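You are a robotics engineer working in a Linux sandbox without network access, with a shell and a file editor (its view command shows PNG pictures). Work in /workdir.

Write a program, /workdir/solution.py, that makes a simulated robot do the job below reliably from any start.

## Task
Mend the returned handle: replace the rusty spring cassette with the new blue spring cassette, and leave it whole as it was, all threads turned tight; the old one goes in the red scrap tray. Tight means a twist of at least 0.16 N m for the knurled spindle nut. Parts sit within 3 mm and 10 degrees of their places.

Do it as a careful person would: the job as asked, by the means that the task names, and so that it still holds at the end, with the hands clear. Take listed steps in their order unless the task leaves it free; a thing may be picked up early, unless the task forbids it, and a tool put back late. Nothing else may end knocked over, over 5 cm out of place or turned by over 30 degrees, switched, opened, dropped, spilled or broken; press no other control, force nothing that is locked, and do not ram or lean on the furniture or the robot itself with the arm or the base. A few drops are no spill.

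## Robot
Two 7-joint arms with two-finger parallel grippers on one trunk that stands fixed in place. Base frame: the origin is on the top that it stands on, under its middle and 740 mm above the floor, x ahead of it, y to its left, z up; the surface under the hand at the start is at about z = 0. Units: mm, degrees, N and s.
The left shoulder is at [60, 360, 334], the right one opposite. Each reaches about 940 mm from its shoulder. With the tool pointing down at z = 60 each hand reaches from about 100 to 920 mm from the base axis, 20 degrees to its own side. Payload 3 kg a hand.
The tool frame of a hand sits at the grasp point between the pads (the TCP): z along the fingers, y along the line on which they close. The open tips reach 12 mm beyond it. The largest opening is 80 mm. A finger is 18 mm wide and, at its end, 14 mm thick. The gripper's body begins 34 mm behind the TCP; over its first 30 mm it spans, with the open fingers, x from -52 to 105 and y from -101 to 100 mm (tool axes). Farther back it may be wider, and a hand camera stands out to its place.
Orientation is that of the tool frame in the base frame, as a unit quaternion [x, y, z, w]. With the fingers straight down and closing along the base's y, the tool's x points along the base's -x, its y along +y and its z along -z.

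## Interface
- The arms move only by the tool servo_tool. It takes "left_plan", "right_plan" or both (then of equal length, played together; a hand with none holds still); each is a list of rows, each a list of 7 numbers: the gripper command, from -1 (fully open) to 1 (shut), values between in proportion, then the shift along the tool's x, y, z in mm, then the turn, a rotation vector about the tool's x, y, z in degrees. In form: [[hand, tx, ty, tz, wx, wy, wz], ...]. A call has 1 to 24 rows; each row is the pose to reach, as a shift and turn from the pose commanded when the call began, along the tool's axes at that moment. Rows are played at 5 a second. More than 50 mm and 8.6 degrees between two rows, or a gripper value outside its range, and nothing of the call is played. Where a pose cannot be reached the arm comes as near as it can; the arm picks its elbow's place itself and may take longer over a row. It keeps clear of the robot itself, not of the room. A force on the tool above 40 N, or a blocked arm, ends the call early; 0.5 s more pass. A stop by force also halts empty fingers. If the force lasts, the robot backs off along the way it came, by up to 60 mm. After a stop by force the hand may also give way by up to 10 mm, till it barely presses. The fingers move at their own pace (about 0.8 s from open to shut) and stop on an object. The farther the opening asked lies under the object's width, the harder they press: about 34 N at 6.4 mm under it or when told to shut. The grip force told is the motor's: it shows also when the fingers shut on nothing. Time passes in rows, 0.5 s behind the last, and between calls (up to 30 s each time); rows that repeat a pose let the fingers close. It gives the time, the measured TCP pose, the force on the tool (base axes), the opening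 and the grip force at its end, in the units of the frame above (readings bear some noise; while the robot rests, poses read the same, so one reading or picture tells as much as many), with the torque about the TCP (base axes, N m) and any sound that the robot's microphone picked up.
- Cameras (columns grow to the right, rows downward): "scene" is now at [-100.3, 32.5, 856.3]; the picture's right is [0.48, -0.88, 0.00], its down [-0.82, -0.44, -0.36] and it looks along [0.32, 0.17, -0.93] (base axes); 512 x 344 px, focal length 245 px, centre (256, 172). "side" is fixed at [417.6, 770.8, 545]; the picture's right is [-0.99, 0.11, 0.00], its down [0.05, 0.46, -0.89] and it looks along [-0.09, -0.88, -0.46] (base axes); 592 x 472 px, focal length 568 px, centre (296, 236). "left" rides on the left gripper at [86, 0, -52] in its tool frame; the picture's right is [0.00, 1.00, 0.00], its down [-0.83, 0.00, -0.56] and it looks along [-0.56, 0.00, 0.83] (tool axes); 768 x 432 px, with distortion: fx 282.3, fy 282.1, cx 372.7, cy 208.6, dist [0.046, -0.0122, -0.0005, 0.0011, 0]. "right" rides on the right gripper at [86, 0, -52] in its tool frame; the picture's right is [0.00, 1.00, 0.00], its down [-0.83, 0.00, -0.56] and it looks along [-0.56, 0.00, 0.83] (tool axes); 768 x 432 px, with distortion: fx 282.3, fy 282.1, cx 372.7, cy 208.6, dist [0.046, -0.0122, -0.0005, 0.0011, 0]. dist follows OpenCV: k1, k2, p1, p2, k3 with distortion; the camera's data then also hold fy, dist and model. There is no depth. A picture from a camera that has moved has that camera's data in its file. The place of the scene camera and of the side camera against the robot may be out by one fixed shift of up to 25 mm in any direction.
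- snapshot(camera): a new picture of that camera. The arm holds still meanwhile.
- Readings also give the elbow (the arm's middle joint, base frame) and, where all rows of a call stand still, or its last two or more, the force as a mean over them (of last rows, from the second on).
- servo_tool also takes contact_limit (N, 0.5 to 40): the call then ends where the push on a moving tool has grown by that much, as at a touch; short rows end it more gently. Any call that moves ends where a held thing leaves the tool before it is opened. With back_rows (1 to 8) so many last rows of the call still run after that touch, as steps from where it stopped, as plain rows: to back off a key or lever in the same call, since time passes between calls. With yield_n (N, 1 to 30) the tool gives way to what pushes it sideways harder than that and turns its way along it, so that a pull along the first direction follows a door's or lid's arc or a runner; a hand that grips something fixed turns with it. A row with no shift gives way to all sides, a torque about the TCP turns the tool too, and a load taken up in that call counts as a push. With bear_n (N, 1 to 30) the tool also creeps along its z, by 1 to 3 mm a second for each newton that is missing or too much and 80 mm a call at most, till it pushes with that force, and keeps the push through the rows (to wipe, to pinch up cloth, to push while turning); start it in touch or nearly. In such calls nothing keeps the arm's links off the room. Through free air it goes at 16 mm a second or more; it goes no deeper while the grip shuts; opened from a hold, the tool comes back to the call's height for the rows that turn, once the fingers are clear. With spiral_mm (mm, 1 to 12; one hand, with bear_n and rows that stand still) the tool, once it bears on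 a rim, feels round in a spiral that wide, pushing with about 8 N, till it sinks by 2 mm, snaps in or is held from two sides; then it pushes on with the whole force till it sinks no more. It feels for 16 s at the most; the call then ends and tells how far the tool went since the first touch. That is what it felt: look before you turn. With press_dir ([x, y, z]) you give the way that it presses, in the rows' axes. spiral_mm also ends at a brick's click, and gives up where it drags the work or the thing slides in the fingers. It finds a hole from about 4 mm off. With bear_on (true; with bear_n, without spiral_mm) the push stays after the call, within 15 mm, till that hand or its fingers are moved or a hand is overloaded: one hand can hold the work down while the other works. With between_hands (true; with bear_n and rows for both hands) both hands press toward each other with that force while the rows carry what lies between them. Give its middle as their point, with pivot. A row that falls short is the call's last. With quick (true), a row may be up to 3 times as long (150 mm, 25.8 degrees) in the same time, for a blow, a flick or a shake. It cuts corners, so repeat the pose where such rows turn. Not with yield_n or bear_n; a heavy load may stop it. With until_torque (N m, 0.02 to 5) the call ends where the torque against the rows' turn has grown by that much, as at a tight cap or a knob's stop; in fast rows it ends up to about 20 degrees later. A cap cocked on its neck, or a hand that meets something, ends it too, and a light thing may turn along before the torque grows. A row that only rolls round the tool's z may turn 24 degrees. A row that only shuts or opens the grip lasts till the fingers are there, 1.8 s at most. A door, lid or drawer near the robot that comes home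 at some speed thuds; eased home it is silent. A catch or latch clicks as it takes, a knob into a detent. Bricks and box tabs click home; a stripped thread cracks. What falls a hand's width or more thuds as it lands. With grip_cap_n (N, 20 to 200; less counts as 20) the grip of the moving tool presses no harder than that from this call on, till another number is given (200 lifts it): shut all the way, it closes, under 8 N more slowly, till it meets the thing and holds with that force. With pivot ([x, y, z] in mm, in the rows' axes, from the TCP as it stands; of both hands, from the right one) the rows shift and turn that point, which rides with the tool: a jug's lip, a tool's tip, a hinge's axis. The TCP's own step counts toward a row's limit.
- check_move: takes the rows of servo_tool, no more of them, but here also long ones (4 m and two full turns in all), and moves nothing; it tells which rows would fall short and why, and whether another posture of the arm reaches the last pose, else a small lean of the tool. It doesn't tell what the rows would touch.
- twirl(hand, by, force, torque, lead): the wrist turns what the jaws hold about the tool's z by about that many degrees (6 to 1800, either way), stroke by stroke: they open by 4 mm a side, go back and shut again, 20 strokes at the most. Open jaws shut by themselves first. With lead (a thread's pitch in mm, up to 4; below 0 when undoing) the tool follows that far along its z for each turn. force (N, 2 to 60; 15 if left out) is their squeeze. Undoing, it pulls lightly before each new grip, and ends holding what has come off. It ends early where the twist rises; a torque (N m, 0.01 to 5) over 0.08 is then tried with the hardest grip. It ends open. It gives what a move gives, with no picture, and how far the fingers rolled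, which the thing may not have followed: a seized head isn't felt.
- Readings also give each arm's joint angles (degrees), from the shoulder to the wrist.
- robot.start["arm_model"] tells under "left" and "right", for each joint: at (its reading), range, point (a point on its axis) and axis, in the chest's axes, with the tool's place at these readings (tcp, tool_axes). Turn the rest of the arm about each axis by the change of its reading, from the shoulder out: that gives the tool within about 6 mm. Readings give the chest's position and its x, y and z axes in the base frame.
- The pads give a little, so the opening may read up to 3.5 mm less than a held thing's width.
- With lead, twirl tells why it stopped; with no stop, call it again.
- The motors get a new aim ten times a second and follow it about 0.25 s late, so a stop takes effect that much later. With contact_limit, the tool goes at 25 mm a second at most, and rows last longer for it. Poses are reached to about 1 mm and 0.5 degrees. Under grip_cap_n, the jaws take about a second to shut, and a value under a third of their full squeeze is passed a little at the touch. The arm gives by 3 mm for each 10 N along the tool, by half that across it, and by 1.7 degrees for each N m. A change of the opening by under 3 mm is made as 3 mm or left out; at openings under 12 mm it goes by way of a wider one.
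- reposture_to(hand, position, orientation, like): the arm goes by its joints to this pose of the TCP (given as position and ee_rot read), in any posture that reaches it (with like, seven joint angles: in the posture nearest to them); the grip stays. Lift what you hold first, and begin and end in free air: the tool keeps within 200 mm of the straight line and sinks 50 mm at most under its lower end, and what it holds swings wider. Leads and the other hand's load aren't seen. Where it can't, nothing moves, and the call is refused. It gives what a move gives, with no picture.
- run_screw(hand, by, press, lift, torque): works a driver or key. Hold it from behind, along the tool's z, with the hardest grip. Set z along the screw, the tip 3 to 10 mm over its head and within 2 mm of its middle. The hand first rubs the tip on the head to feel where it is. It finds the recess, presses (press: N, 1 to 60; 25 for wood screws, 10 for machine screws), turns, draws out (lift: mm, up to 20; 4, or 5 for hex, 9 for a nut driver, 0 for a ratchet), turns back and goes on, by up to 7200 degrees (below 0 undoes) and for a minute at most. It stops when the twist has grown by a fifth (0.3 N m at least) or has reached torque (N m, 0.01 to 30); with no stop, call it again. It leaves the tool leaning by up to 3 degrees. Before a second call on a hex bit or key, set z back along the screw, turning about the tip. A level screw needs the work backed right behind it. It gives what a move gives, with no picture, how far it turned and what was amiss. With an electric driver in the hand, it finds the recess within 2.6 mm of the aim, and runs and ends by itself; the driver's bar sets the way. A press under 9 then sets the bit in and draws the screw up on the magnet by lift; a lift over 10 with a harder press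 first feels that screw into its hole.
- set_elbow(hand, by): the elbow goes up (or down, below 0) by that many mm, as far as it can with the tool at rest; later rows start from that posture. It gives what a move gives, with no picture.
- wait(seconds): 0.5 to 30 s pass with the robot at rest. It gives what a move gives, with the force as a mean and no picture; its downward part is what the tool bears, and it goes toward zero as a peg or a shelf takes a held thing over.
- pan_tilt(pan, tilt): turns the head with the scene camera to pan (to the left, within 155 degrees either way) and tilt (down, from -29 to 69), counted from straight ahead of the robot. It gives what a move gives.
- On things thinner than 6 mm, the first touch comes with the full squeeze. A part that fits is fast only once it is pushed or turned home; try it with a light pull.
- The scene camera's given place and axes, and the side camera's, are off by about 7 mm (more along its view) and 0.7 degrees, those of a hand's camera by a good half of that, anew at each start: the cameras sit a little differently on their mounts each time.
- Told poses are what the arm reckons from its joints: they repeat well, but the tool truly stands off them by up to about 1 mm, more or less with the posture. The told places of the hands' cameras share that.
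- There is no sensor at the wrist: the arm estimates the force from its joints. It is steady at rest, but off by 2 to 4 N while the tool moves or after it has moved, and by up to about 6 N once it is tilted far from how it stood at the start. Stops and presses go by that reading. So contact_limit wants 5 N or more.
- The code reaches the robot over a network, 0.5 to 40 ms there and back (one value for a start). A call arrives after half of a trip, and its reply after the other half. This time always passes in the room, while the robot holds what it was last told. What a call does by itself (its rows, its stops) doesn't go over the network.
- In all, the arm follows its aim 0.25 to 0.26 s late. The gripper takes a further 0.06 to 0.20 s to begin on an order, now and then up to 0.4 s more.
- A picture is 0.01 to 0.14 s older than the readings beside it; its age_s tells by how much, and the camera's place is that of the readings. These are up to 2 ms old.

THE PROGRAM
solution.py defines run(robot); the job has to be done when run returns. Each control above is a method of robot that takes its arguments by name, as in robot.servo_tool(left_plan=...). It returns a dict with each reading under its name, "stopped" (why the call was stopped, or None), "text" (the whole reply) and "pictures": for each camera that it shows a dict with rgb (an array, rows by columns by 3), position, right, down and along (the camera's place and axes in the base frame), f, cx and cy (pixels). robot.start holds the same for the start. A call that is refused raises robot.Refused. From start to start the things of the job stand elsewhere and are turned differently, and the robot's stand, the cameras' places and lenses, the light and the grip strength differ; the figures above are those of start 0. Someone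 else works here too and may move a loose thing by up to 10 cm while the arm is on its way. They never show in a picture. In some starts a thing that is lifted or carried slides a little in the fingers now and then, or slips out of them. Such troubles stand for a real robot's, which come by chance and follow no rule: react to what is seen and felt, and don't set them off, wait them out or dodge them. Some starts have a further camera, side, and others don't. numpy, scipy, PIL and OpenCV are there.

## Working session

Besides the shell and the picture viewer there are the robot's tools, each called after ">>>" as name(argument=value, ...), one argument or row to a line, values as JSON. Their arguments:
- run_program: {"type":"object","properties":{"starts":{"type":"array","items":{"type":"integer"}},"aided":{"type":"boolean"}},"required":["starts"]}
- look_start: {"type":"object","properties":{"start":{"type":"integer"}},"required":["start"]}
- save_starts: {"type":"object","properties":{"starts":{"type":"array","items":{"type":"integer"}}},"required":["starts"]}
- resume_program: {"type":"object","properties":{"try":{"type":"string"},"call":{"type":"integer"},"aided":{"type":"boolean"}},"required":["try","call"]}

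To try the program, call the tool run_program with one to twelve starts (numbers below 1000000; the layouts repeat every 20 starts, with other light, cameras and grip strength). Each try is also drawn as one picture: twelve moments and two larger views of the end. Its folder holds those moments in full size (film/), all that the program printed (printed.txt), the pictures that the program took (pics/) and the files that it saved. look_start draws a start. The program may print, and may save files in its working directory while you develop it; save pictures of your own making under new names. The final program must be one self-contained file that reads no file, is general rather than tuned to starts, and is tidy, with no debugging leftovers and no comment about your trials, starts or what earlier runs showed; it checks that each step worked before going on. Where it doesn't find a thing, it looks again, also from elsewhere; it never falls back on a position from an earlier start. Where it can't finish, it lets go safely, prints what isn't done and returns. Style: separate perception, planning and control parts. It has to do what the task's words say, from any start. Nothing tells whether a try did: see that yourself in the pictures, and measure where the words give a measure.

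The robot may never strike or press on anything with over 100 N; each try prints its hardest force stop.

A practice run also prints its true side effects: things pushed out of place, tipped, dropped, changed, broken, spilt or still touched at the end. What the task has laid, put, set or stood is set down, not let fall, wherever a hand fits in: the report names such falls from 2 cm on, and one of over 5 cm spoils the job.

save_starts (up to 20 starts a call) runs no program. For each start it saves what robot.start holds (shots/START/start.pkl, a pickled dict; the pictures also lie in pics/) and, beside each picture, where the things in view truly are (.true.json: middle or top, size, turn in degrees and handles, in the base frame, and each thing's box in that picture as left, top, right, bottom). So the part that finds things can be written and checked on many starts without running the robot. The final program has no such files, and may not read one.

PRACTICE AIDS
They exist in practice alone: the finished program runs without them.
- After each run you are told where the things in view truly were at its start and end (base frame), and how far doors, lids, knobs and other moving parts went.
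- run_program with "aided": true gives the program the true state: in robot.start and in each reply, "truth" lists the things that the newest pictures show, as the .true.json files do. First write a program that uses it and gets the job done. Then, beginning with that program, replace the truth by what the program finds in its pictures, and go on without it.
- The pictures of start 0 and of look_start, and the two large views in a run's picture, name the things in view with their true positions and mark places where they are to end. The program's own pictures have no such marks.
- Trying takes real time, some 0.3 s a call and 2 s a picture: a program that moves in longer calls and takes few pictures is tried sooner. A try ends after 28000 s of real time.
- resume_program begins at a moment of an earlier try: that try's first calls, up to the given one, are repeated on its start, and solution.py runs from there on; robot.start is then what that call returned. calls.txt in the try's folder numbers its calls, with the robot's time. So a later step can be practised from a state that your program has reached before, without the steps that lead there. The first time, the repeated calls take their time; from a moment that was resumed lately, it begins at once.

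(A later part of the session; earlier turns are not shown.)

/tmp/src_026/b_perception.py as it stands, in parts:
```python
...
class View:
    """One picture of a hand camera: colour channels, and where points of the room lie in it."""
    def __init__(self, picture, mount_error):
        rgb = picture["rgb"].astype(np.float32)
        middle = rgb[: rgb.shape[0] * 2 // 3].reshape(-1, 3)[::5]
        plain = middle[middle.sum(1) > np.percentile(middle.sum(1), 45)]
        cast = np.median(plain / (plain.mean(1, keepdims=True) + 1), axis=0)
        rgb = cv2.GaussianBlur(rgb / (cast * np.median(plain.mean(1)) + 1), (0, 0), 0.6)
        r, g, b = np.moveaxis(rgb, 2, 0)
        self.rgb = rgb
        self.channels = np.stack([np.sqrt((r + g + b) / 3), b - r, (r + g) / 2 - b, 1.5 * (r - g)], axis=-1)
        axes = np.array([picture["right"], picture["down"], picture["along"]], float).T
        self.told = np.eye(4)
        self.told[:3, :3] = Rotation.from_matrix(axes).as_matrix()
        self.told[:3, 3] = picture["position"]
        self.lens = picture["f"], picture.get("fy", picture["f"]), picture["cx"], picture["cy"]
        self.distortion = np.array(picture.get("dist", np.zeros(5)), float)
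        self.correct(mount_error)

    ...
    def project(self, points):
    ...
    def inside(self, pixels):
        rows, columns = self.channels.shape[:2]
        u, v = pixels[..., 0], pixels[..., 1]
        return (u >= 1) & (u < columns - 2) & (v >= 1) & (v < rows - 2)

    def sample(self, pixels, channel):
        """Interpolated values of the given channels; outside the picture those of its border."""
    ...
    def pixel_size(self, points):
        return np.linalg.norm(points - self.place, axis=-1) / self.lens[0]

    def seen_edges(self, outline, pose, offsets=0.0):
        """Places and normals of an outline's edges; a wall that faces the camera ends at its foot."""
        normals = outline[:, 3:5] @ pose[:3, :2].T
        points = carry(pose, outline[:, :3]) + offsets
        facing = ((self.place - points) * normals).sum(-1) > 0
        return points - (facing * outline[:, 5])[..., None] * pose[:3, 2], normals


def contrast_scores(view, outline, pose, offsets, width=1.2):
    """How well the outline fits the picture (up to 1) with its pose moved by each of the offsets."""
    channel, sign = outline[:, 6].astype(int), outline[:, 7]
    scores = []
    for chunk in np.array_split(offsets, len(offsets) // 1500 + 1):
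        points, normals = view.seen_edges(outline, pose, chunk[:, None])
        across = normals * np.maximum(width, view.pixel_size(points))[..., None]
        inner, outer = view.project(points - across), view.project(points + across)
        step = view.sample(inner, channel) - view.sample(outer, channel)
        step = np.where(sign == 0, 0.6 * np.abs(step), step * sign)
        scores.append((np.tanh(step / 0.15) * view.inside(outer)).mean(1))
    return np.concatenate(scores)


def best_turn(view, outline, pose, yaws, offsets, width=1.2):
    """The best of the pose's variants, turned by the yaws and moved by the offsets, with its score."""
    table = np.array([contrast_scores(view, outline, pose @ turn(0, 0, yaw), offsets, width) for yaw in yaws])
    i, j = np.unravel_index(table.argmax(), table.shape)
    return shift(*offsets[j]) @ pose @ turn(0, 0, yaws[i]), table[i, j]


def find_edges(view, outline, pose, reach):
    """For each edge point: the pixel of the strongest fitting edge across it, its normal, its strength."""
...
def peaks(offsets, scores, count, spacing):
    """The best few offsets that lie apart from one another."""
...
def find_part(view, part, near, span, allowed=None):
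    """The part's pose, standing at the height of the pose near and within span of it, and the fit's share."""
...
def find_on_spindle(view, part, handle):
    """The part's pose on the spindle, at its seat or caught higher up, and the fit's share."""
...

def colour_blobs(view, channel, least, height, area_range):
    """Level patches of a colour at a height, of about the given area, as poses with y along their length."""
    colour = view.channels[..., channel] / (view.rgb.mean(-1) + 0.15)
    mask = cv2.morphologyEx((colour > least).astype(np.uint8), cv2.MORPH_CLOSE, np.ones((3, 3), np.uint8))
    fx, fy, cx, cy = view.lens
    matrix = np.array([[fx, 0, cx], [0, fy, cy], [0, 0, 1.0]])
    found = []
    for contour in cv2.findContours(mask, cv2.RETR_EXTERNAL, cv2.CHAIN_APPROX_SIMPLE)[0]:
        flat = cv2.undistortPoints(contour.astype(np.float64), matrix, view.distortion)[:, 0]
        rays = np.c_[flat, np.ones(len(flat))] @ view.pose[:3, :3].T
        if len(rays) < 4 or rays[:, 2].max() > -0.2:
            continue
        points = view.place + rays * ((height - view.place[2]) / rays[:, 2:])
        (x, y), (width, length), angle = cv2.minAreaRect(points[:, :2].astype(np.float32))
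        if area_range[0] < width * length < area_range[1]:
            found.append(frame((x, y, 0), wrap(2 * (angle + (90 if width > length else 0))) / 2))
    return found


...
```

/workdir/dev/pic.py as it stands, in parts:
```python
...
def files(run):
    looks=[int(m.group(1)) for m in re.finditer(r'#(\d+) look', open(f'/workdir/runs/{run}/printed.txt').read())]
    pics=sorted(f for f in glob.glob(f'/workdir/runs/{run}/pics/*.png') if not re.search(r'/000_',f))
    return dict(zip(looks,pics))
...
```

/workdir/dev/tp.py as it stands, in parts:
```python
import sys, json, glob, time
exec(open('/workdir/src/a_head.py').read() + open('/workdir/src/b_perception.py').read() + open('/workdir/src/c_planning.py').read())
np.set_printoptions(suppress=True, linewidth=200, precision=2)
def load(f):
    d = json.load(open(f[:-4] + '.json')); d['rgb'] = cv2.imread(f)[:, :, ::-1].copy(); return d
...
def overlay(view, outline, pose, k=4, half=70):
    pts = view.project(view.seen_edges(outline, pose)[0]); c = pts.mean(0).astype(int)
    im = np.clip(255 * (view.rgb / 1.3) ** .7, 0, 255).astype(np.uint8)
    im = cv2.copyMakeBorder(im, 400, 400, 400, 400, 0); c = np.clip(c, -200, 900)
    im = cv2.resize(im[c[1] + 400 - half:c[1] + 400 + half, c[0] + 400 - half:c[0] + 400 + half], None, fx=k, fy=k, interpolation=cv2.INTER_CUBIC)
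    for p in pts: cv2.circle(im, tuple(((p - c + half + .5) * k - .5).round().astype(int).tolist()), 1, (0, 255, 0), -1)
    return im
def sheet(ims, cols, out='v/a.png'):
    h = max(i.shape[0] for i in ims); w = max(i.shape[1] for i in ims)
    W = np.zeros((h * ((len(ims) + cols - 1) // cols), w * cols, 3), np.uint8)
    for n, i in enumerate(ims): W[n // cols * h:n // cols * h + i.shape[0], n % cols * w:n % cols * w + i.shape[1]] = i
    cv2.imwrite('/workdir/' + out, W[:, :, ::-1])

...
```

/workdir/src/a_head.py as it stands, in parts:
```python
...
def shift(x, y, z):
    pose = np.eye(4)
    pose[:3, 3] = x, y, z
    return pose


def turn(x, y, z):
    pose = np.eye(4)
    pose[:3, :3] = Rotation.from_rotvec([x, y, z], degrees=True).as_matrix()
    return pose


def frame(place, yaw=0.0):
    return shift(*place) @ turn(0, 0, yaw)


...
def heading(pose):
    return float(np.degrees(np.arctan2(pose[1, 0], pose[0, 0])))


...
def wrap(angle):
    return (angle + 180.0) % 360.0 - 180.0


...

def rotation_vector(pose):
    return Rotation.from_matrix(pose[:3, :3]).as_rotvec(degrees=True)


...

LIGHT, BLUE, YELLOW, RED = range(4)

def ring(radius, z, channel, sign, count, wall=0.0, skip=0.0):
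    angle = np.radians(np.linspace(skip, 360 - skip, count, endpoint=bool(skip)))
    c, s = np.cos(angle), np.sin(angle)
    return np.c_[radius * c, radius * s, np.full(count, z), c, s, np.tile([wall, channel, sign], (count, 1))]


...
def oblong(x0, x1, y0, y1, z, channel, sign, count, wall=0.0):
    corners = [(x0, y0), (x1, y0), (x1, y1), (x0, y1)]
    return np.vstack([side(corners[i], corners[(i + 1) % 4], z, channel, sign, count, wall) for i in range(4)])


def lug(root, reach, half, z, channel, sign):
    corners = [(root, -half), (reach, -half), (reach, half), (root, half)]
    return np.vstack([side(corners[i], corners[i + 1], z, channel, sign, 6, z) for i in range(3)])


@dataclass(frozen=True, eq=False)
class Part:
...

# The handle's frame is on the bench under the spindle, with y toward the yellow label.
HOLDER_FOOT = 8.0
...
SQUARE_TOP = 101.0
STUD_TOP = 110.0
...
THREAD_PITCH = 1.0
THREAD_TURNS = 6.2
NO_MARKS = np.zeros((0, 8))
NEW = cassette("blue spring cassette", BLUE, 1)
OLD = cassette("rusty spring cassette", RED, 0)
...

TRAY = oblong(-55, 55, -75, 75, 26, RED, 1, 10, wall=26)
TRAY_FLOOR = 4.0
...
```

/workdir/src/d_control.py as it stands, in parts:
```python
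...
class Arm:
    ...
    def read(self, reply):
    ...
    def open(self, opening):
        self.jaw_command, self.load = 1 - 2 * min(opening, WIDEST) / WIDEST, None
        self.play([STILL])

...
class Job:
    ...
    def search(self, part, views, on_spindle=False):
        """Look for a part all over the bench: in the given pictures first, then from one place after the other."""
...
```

View /workdir/v/a.png

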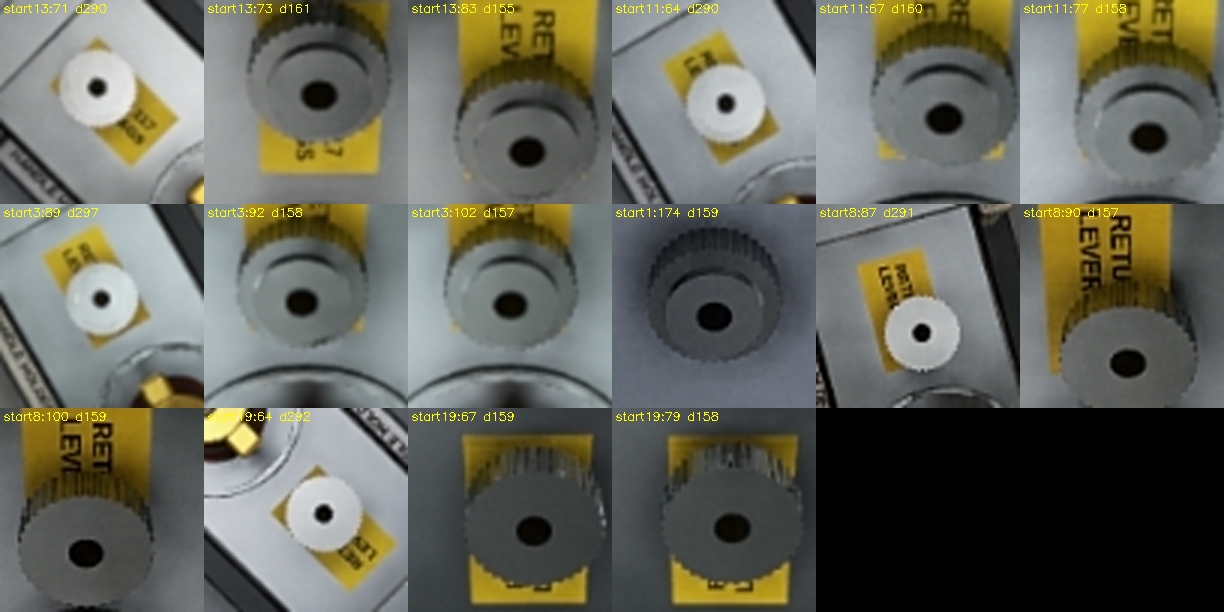

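```bash
cd /workdir; cp -r src /tmp/src_027; python3 - <<'E'
p='src/a_head.py'; s=open(p).read()
s=s.replace('''def rotation_vector(pose):''','''def unit(vectors):
    return vectors / (np.linalg.norm(vectors, axis=-1, keepdims=True) + 1e-9)


def bearing(vector):
    return float(np.degrees(np.arctan2(vector[1], vector[0])))


def rotation_vector(pose):''')
s=s.replace('''    return float(np.degrees(np.arctan2(pose[1, 0], pose[0, 0])))''','''    return bearing(pose[:3, 0])''')
s=s.replace("LIGHT, BLUE, YELLOW, RED = range(4)","LIGHT, BLUE, YELLOW, RED, BROWN = range(5)")
old=s[s.index('@dataclass(frozen=True, eq=False)'):s.index("# The handle's frame is on")]
new='''def drum_edges(radius, height, channel, sign, bore):
    """The edges that a round part shows from any side, with x toward the camera: rim, flanks, face and bore."""
    flanks = [(0, s * radius, z, 0, s, 0, channel, sign)
              for s in (-1, 1) for z in np.linspace(0.15, 0.85, round(6 * height / radius)) * height]
    return np.vstack([ring(radius, height, channel, sign, 24, wall=height), flanks, ring(radius, height, LIGHT, 0, 12),
                      ring(bore, height, channel if sign else LIGHT, -1, 8 * (bore > 0))])


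@dataclass(frozen=True, eq=False)
class Part:
    """A loose round part. Its frame is under its middle, with x toward the lug, if it has one."""
    name: str
    radius: float
    height: float
    reach: float          # radius with the lug
    rise: float           # how far above its underside the finger tips take it
    rests: tuple          # heights at which its underside may rest on the spindle, its seat first
    lug_way: float        # its yaw in the handle
    rings: np.ndarray     # the edges that look the same however it is turned
    marks: np.ndarray     # the edges that show how it is turned
    body: np.ndarray      # the edges that it shows however it has fallen
    telltale: tuple       # an edge that only one face has (radius, channel, sign), and whether that is the underside

    @property
    def seat(self):
        return self.rests[0]

    @property
    def keyed(self):
        return len(self.marks) > 0

    @property
    def opening(self):
        """How wide the jaws open to go round it."""
        return 2 * self.radius + 20

    @property
    def outline(self):
        return np.vstack([self.rings, self.marks])

    @property
    def flip(self):
        """From its frame to the frame that it seems to have when it lies upside down, and back."""
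        return shift(0, 0, self.height) @ turn(180, 0, 0)

    def middle(self, pose):
        return pose[:3, 3] + pose[:3, 2] * self.height / 2

    def middle_height(self, upness):
        """How high its middle is above level ground, where its axis has that upward part."""
        return self.radius * np.sqrt(np.maximum(0, 1 - upness ** 2)) + self.height / 2 * np.abs(upness)


def cassette(name, channel, telltale):
    marks = np.vstack([lug(18.7, 24.0, 3.5, 12, channel, 1), oblong(-4.2, 4.2, -4.2, 4.2, 13, channel, -1, 4)])
    return Part(name, 18.7, 13, 24.3, 3.5, (80, SQUARE_TOP, STUD_TOP), -90,
                ring(18.7, 13, channel, 1, 48, wall=13, skip=18), marks, drum_edges(18.7, 13, channel, 1, 4.7), telltale)


'''
s=s.replace(old,new)
old=s[s.index('NEW = cassette('):s.index('TRAY = oblong')]
new='''NEW = cassette("blue spring cassette", BLUE, (16.0, BLUE, -1, False))
OLD = cassette("rusty spring cassette", BROWN, None)
CAM = Part("stop cam", 13.2, 9, 22.5, 1.8, (93, SQUARE_TOP, STUD_TOP), 90,
           ring(13.2, 8.6, YELLOW, 1, 36, wall=8.2, skip=30),
           np.vstack([lug(13.2, 22.0, 5.0, 7, YELLOW, 1), oblong(-4.25, 4.25, -4.25, 4.25, 9, YELLOW, -1, 5)]),
           drum_edges(13.2, 9, YELLOW, 1, 4.7), None)
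NUT = Part("spindle nut", 12.8, 12, 13, 1.8, (102, 102 + THREAD_TURNS * THREAD_PITCH), 0,
           np.vstack([ring(12.8, 12, LIGHT, 0, 32, wall=12), ring(3.3, 12, LIGHT, -1, 20)]), NO_MARKS,
           drum_edges(12.8, 12, LIGHT, 0, 3.3), (9.2, LIGHT, 1, True))
CUP = Part("dust cup", 28, 40, 28, 16, (80,), 0,
           np.vstack([ring(28, 38, channel, 1, 48, wall=38) for channel in (YELLOW, LIGHT)]), NO_MARKS,
           drum_edges(28, 40, YELLOW, 1, 0), (26.0, LIGHT, -1, True))

'''
s=s.replace(old,new)
open(p,'w').write(s)

p='src/b_perception.py'; s=open(p).read()
s=s.replace('''        self.channels = np.stack([np.sqrt((r + g + b) / 3), b - r, (r + g) / 2 - b, 1.5 * (r - g)], axis=-1)
''','''        grey = (r + g + b) / 3
        self.channels = np.stack([np.sqrt(grey), b - r, (r + g) / 2 - b, 1.5 * (r - g), (g - b) / (grey + 0.1)], axis=-1)
''')
old=s[s.index('def contrast_scores'):s.index('def best_turn')]
new='''def contrast(view, outline, points, normals, width):
    """How well (up to 1) the picture shows the outline's edges, for each set of their places and normals."""
    channel, sign = outline[:, 6].astype(int), outline[:, 7]
    across = normals * np.maximum(width, view.pixel_size(points))[..., None]
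    inner, outer = view.project(points - across), view.project(points + across)
    step = view.sample(inner, channel) - view.sample(outer, channel)
    step = np.where(sign == 0, 0.6 * np.abs(step), step * sign)
    return (np.tanh(step / 0.15) * view.inside(outer)).mean(1)


def batches(rows):
    return np.array_split(rows, len(rows) // 1500 + 1)


def contrast_scores(view, outline, pose, offsets, width=1.2):
    """How well the outline fits the picture with its pose moved by each of the offsets."""
    return np.concatenate([contrast(view, outline, *view.seen_edges(outline, pose, batch[:, None]), width)
                           for batch in batches(offsets)])


'''
s=s.replace(old,new)
s=s.replace('''def colour_blobs(''','''def lie_scores(view, part, lies, width):
    """How well the part fits the picture for each way to lie: a row of its middle and the direction of its axis."""
    scores = []
    for batch in batches(lies):
        middles, axes = batch[:, None, :3], batch[:, None, 3:]
        rays = unit(view.place - middles)
        squareness = (rays * axes).sum(-1, keepdims=True)
        z = np.where(squareness < 0, -axes, axes)
        y = unit(np.cross(z, rays))
        turned = np.concatenate([np.cross(y, z), y, z], axis=1)
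        points = middles + (part.body[:, :3] - [0, 0, part.height / 2]) @ turned
        normals = part.body[:, 3:5] @ turned[:, :2]
        points -= ((((view.place - points) * normals).sum(-1) > 0) * part.body[:, 5])[..., None] * z
        outward = unit((np.abs(squareness) + 0.05) * normals - (normals * rays).sum(-1, keepdims=True) * z)
        scores.append(contrast(view, part.body, points, outward, width))
    return np.concatenate(scores)


def ways_to_lie(part, places):
    """The part flat, leaning and on its side at each of the places."""
    axes = [frame((0, 0, 0), yaw)[:3, :3] @ turn(0, slope, 0)[:3, 2]
            for slope, yaws in ((0, [0]), (45, range(0, 360, 45)), (90, range(0, 180, 30))) for yaw in yaws]
    return np.vstack([np.c_[places + [0, 0, part.middle_height(axis[2])], np.tile(axis, (len(places), 1))]
                      for axis in axes])


def spot_fallen(view, part, places, count):
    """The middles at which a picture most looks like the part, lying any way at one of the places, with scores."""
    places = places[view.inside(view.project(places))]
    if not len(places):
        return []
    lies = ways_to_lie(part, places)
    scores = lie_scores(view, part, lies, 3.0)
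    nearby = [lies[np.linalg.norm(lies[:, :3] - middle, axis=1) < 12] for middle in peaks(lies[:, :3], scores, count, 25)]
    return sorted((refine_lie([view], part, some, (1, 1, 0.2)) for some in nearby), key=lambda found: -found[1])


def refine_lie(views, part, lies, freedom=(1, 1, 1)):
    """Vary the best of the ways to lie ever more finely. Returns the one that fits best, and its score."""
    chance = np.random.default_rng(0)
    for width in (3.0, 2.5, 2.0, 1.6, 1.3, 1.0, 0.8, 0.8):
        scores = np.mean([lie_scores(view, part, lies, width) for view in views], axis=0)
        best = lies[np.argsort(-scores)[:40]]
        lies = np.repeat(best, 20, axis=0)
        lies += chance.normal(size=lies.shape) * width * np.r_[np.multiply(freedom, 0.4), 0.05, 0.05, 0.05]
        lies = np.vstack([best, np.c_[lies[:, :3], unit(lies[:, 3:])]])
    return best[0], scores.max()


def upside_down(view, part, pose):
    """Whether a part that lies flat shows its underside. It takes a close and slanted view to tell."""
    if part.telltale is None:
        return False
    radius, channel, sign, underneath = part.telltale
    near_arc = ring(radius, part.height, channel, sign, 15, skip=135)
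    strength = find_edges(view, near_arc, frame(pose[:3, 3], bearing(pose[:3, 3] - view.place)), 2.5)[2]
    return (np.median(strength) > 0.07) == underneath


def colour_blobs(''')
open(p,'w').write(s)
E
cat > dev/t13.py <<'E'
# compare nominal finder old/new + telltale strengths on all hover pictures of the given runs
import sys, re; sys.path.insert(0,'/workdir/dev')
exec(open('/workdir/dev/tp.py').read()); from pic import files
PARTS={p.name[:9]:p for p in (NEW,OLD,CAM,NUT,CUP)}
def cases(run):
    F=files(run); me={'left':np.zeros(6),'right':np.zeros(6)}; n=side=None; handle=None
    for l in open(f'/workdir/runs/{run}/printed.txt'):
        m=re.search(r'#(\d+) look (\w+)',l)
        if m: n,side=int(m[1]),m[2]
        m=re.search(r'calibrate \d \[(.*?)\].*-> \((\S+) (\S+) \S+ y(\S+)',l)
        if m:
            me[side]=np.array(m[1].split(),float)
            if handle is None: handle=frame((float(m[2]),float(m[3]),0),float(m[4]))
        m=re.search(r'  (find|spindle) (.{8,9}?) (12 )?\((\S+) (\S+) (\S+) y(\S+) t\S+\).* share (\S+) ?(.*)',l)
        if m and (m[1]=='spindle' or m[3]) and m[2] in PARTS:
            yield run,n,m[1],PARTS[m[2]],frame(tuple(map(float,m.group(4,5,6))),float(m[7])),float(m[8]),m[9],F[n],me[side],handle
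if __name__=='__main__':
  for run in sorted(r.split('/')[-1] for a in sys.argv[1:] for r in glob.glob('/workdir/runs/'+a+'*')):
    for run,n,kind,part,pose,share,true,f,me,handle in cases(run):
        v=View(load(f),me); out=''
        if part in (NEW,OLD):
            p2,s2=find_part(v,part,pose,12) if kind=='find' else find_on_spindle(v,part,handle)
            out='d %s dyaw %.1f share %.2f->%.2f'%((p2-pose)[:3,3].round(1),wrap(heading(p2)-heading(pose)),share,s2); pose=p2
        if part.telltale and kind=='find':
            r,c,s,u=part.telltale
            st=find_edges(v,ring(r,part.height,c,s,15,skip=135),frame(pose[:3,3],bearing(pose[:3,3]-v.place)),2.5)[2]
            out+=' tell %.3f'%np.median(st)
        if out: print(part.name[:5],kind[:4],run[4:],n,'z%.0f'%pose[2,3],out,true.split()[-1:] )
E
python3 dev/t13.py 026 027 | sort -s -k1,2 | cut -c1-130
```

```text
blue  find start13 188 z0 d [0. 0. 0.] dyaw -0.0 share 0.98->0.96 tell 0.522 ['t0']
blue  find start13 190 z0 d [ 0. -0.  0.] dyaw 0.0 share 0.95->0.94 tell 0.516 ['t0']
blue  find start13 218 z0 d [-0. -0.  0.] dyaw 0.1 share 0.60->0.93 tell 0.000 ['t180']
blue  find start13 245 z0 d [-0.  0.  0.] dyaw 0.0 share 0.63->0.96 tell 0.000 ['t180']
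blue  find start8 181 z0 d [0. 0. 0.] dyaw 0.0 share 0.95->0.94 tell 0.443 []
blue  find start8 183 z0 d [ 0. -0.  0.] dyaw 0.0 share 0.99->1.00 tell 0.436 []
blue  find start8 196 z0 d [-0.  0.  0.] dyaw -0.1 share 0.96->0.94 tell 0.431 []
blue  find start8 209 z0 d [-0.  0.  0.] dyaw -0.0 share 0.99->1.00 tell 0.446 []
blue  find start8 223 z0 d [0.1 0.  0. ] dyaw 0.0 share 0.94->0.93 tell 0.504 ['t0']
blue  find start1 283 z0 d [ 0. -0.  0.] dyaw 0.1 share 0.96->0.95 tell 0.488 []
blue  find start1 312 z0 d [0.1 0.  0. ] dyaw -0.1 share 0.34->0.49 tell 0.000 []
blue  spin start8 233 z80 d [ 0.6 -0.6  0. ] dyaw -0.5 share 0.20->0.27 ['t90']
blue  spin start8 235 z80 d [ 0.6 -0.6  0. ] dyaw -1.1 share 0.19->0.23 ['t90']
blue  spin start8 237 z80 d [ 0.6 -0.6  0. ] dyaw -0.3 share 0.17->0.24 ['t90']
blue  spin start8 240 z101 d [ 0.6 -0.6 21. ] dyaw 140.1 share 0.03->0.12 ['t90']
blue  spin start8 243 z101 d [ 0.6 -0.6 21. ] dyaw 131.4 share 0.07->0.17 ['t90']
blue  spin start8 245 z80 d [ 0.6 -0.6  0. ] dyaw -9.2 share 0.13->0.17 ['t90']
blue  spin start8 247 z80 d [ 0.6 -0.6  0. ] dyaw -0.3 share 0.23->0.28 ['t90']
dust  find start1 39 z0  tell 0.002 ['t0']
dust  find start1 50 z0  tell 0.000 ['t0']
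dust  find start1 60 z0  tell 0.000 ['t0']
dust  find start11 37 z0  tell 0.007 ['t0']
dust  find start11 47 z0  tell 0.008 ['t0']
dust  find start13 43 z0  tell 0.009 ['t0']
dust  find start13 53 z0  tell 0.011 ['t0']
dust  find start16 35 z0  tell 0.000 ['t0']
dust  find start16 49 z0  tell 0.034 ['t0']
dust  find start16 61 z0  tell 0.027 ['t0']
dust  find start19 35 z0  tell 0.005 ['t0']
dust  find start19 45 z0  tell 0.014 ['t0']
dust  find start3 41 z0  tell 0.000 ['t0']
dust  find start3 51 z0  tell 0.000 ['t0']
dust  find start7 40 z0  tell 0.654 []
dust  find start7 70 z0  tell 0.003 ['t90']
dust  find start7 91 z0  tell 0.002 ['t90']
dust  find start7 112 z0  tell 0.001 ['t90']
dust  find start7 133 z0  tell 0.000 ['t90']
dust  find start8 56 z0  tell 0.006 ['t0']
dust  find start8 68 z0  tell 0.000 ['t0']
dust  find start1 39 z0  tell 0.005 ['t0']
dust  find start1 57 z0  tell 0.000 ['t0']
dust  find start1 87 z0  tell 0.858 []
rusty find start13 168 z0 d [ 0.1 -1.1  0. ] dyaw -0.1 share 0.75->0.61 ['t0']
rusty find start13 182 z4 d [-0.7  0.1  0. ] dyaw 0.1 share 0.77->0.76 ['t0']
rusty find start8 152 z0 d [0.  0.1 0. ] dyaw -0.7 share 0.92->0.98 ['t0']
rusty find start8 164 z0 d [-0.  0.  0.] dyaw 0.1 share 0.92->0.89 ['t0']
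rusty find start8 176 z4 d [-0.   0.2  0. ] dyaw -0.8 share 0.75->0.85 ['t0']
rusty spin start11 114 z80 d [0.7 0.5 0. ] dyaw 0.3 share 0.83->0.79 []
rusty spin start13 144 z80 d [-0.1 -0.5  0. ] dyaw -1.8 share 0.76->0.77 ['t0']
rusty spin start13 153 z80 d [-0.1 -0.5  0. ] dyaw 0.3 share 0.97->0.95 ['t0']
rusty spin start13 155 z80 d [-0.1 -0.5  0. ] dyaw -1.8 share 0.75->0.78 ['t0']
rusty spin start19 109 z80 d [-0.7  0.9  0. ] dyaw 0.8 share 0.86->0.87 ['t0']
rusty spin start3 128 z80 d [ 0.4 -0.2  0. ] dyaw -1.3 share 0.83->0.83 ['t0']
rusty spin start3 137 z80 d [ 0.4 -0.2  0. ] dyaw 1.1 share 0.95->0.72 ['t0']
rusty spin start3 139 z80 d [ 0.4 -0.2  0. ] dyaw 3.4 share 0.82->0.77 ['t0']
rusty spin start8 141 z80 d [ 0.6 -0.6  0. ] dyaw -4.1 share 0.91->0.89 []
spind find start1 88 z80  tell 0.000 ['t0']
spind find start1 102 z80  tell 0.026 ['t0']
spind find start1 104 z80  tell 0.018 ['t0']
spind find start11 67 z80  tell 0.355 ['t180']
spind find start11 77 z80  tell 0.389 []
spind find start13 73 z80  tell 0.368 ['t180']
spind find start13 83 z80  tell 0.325 ['t180']
spind find start16 90 z80  tell 0.008 ['t0']
spind find start19 67 z80  tell 0.003 ['t0']
spind find start19 69 z80  tell 0.008 ['t0']
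spind find start19 79 z80  tell 0.009 ['t0']
spind find start3 92 z80  tell 0.405 ['t180']
spind find start3 102 z80  tell 0.312 ['t180']
spind find start8 90 z80  tell 0.014 ['t0']
spind find start8 100 z80  tell 0.010 ['t0']
spind find start1 126 z0  tell 0.016 []
spind find start1 143 z0  tell 0.014 []
spind find start1 174 z0  tell 0.310 []
```

```bash
cd /workdir; sed -i 's/np.median(strength) > 0.07/np.median(strength) > 0.15/' src/b_perception.py; cat > dev/t14.py <<'E'
exec(open('/workdir/dev/t13.py').read().split("if __name__")[0])
want=[a.split(':') for a in sys.argv[1:]]; ims=[]; ch=[]
for run,c in want:
    for run,n,kind,part,pose,share,true,f,me,handle in cases(run):
        if n==int(c):
            v=View(load(f),me); p2,s2=find_part(v,part,pose,12) if kind=='find' else find_on_spindle(v,part,handle)
            print(run,n,xyz(pose),xyz(p2),s2,true); ims.append(overlay(v,part.outline,p2,2,60))
            v.rgb=np.repeat(np.clip(v.channels[...,int(part.rings[0,6]),None]+.2,0,1.3),3,2); ch.append(overlay(v,part.outline[::9],p2,2,60)); break
sheet(ims+ch,len(ims))
E
python3 dev/t14.py 027_start1:312 026_start13:168 026_start13:182 026_start3:137 026_start8:141
```

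```text
027_start1 312 [ 417.4 -238.6    0.   -59.1] [ 417.49 -238.59    0.    -59.23] 0.4878048780487805 
026_start13 168 [326.   57.7   0.  -30. ] [326.09  56.58   0.   -30.15] 0.6097560975609756 TRUE [328.0, 57.0, 7.0] y-27.0 t0
026_start13 182 [ 289.3  163.4    4.  -148.5] [ 288.64  163.51    4.   -148.41] 0.7560975609756098 TRUE [287.0, 163.0, 11.0] y-147.0 t0
026_start3 137 [300.  -70.   80.  -89.6] [300.4  -70.2   80.   -88.51] 0.7195121951219512 TRUE [300.0, -72.0, 87.0] y-90.0 t0
026_start8 141 [249.7 -69.8  80.  -89.2] [250.3  -70.4   80.   -93.31] 0.8902439024390244 
```

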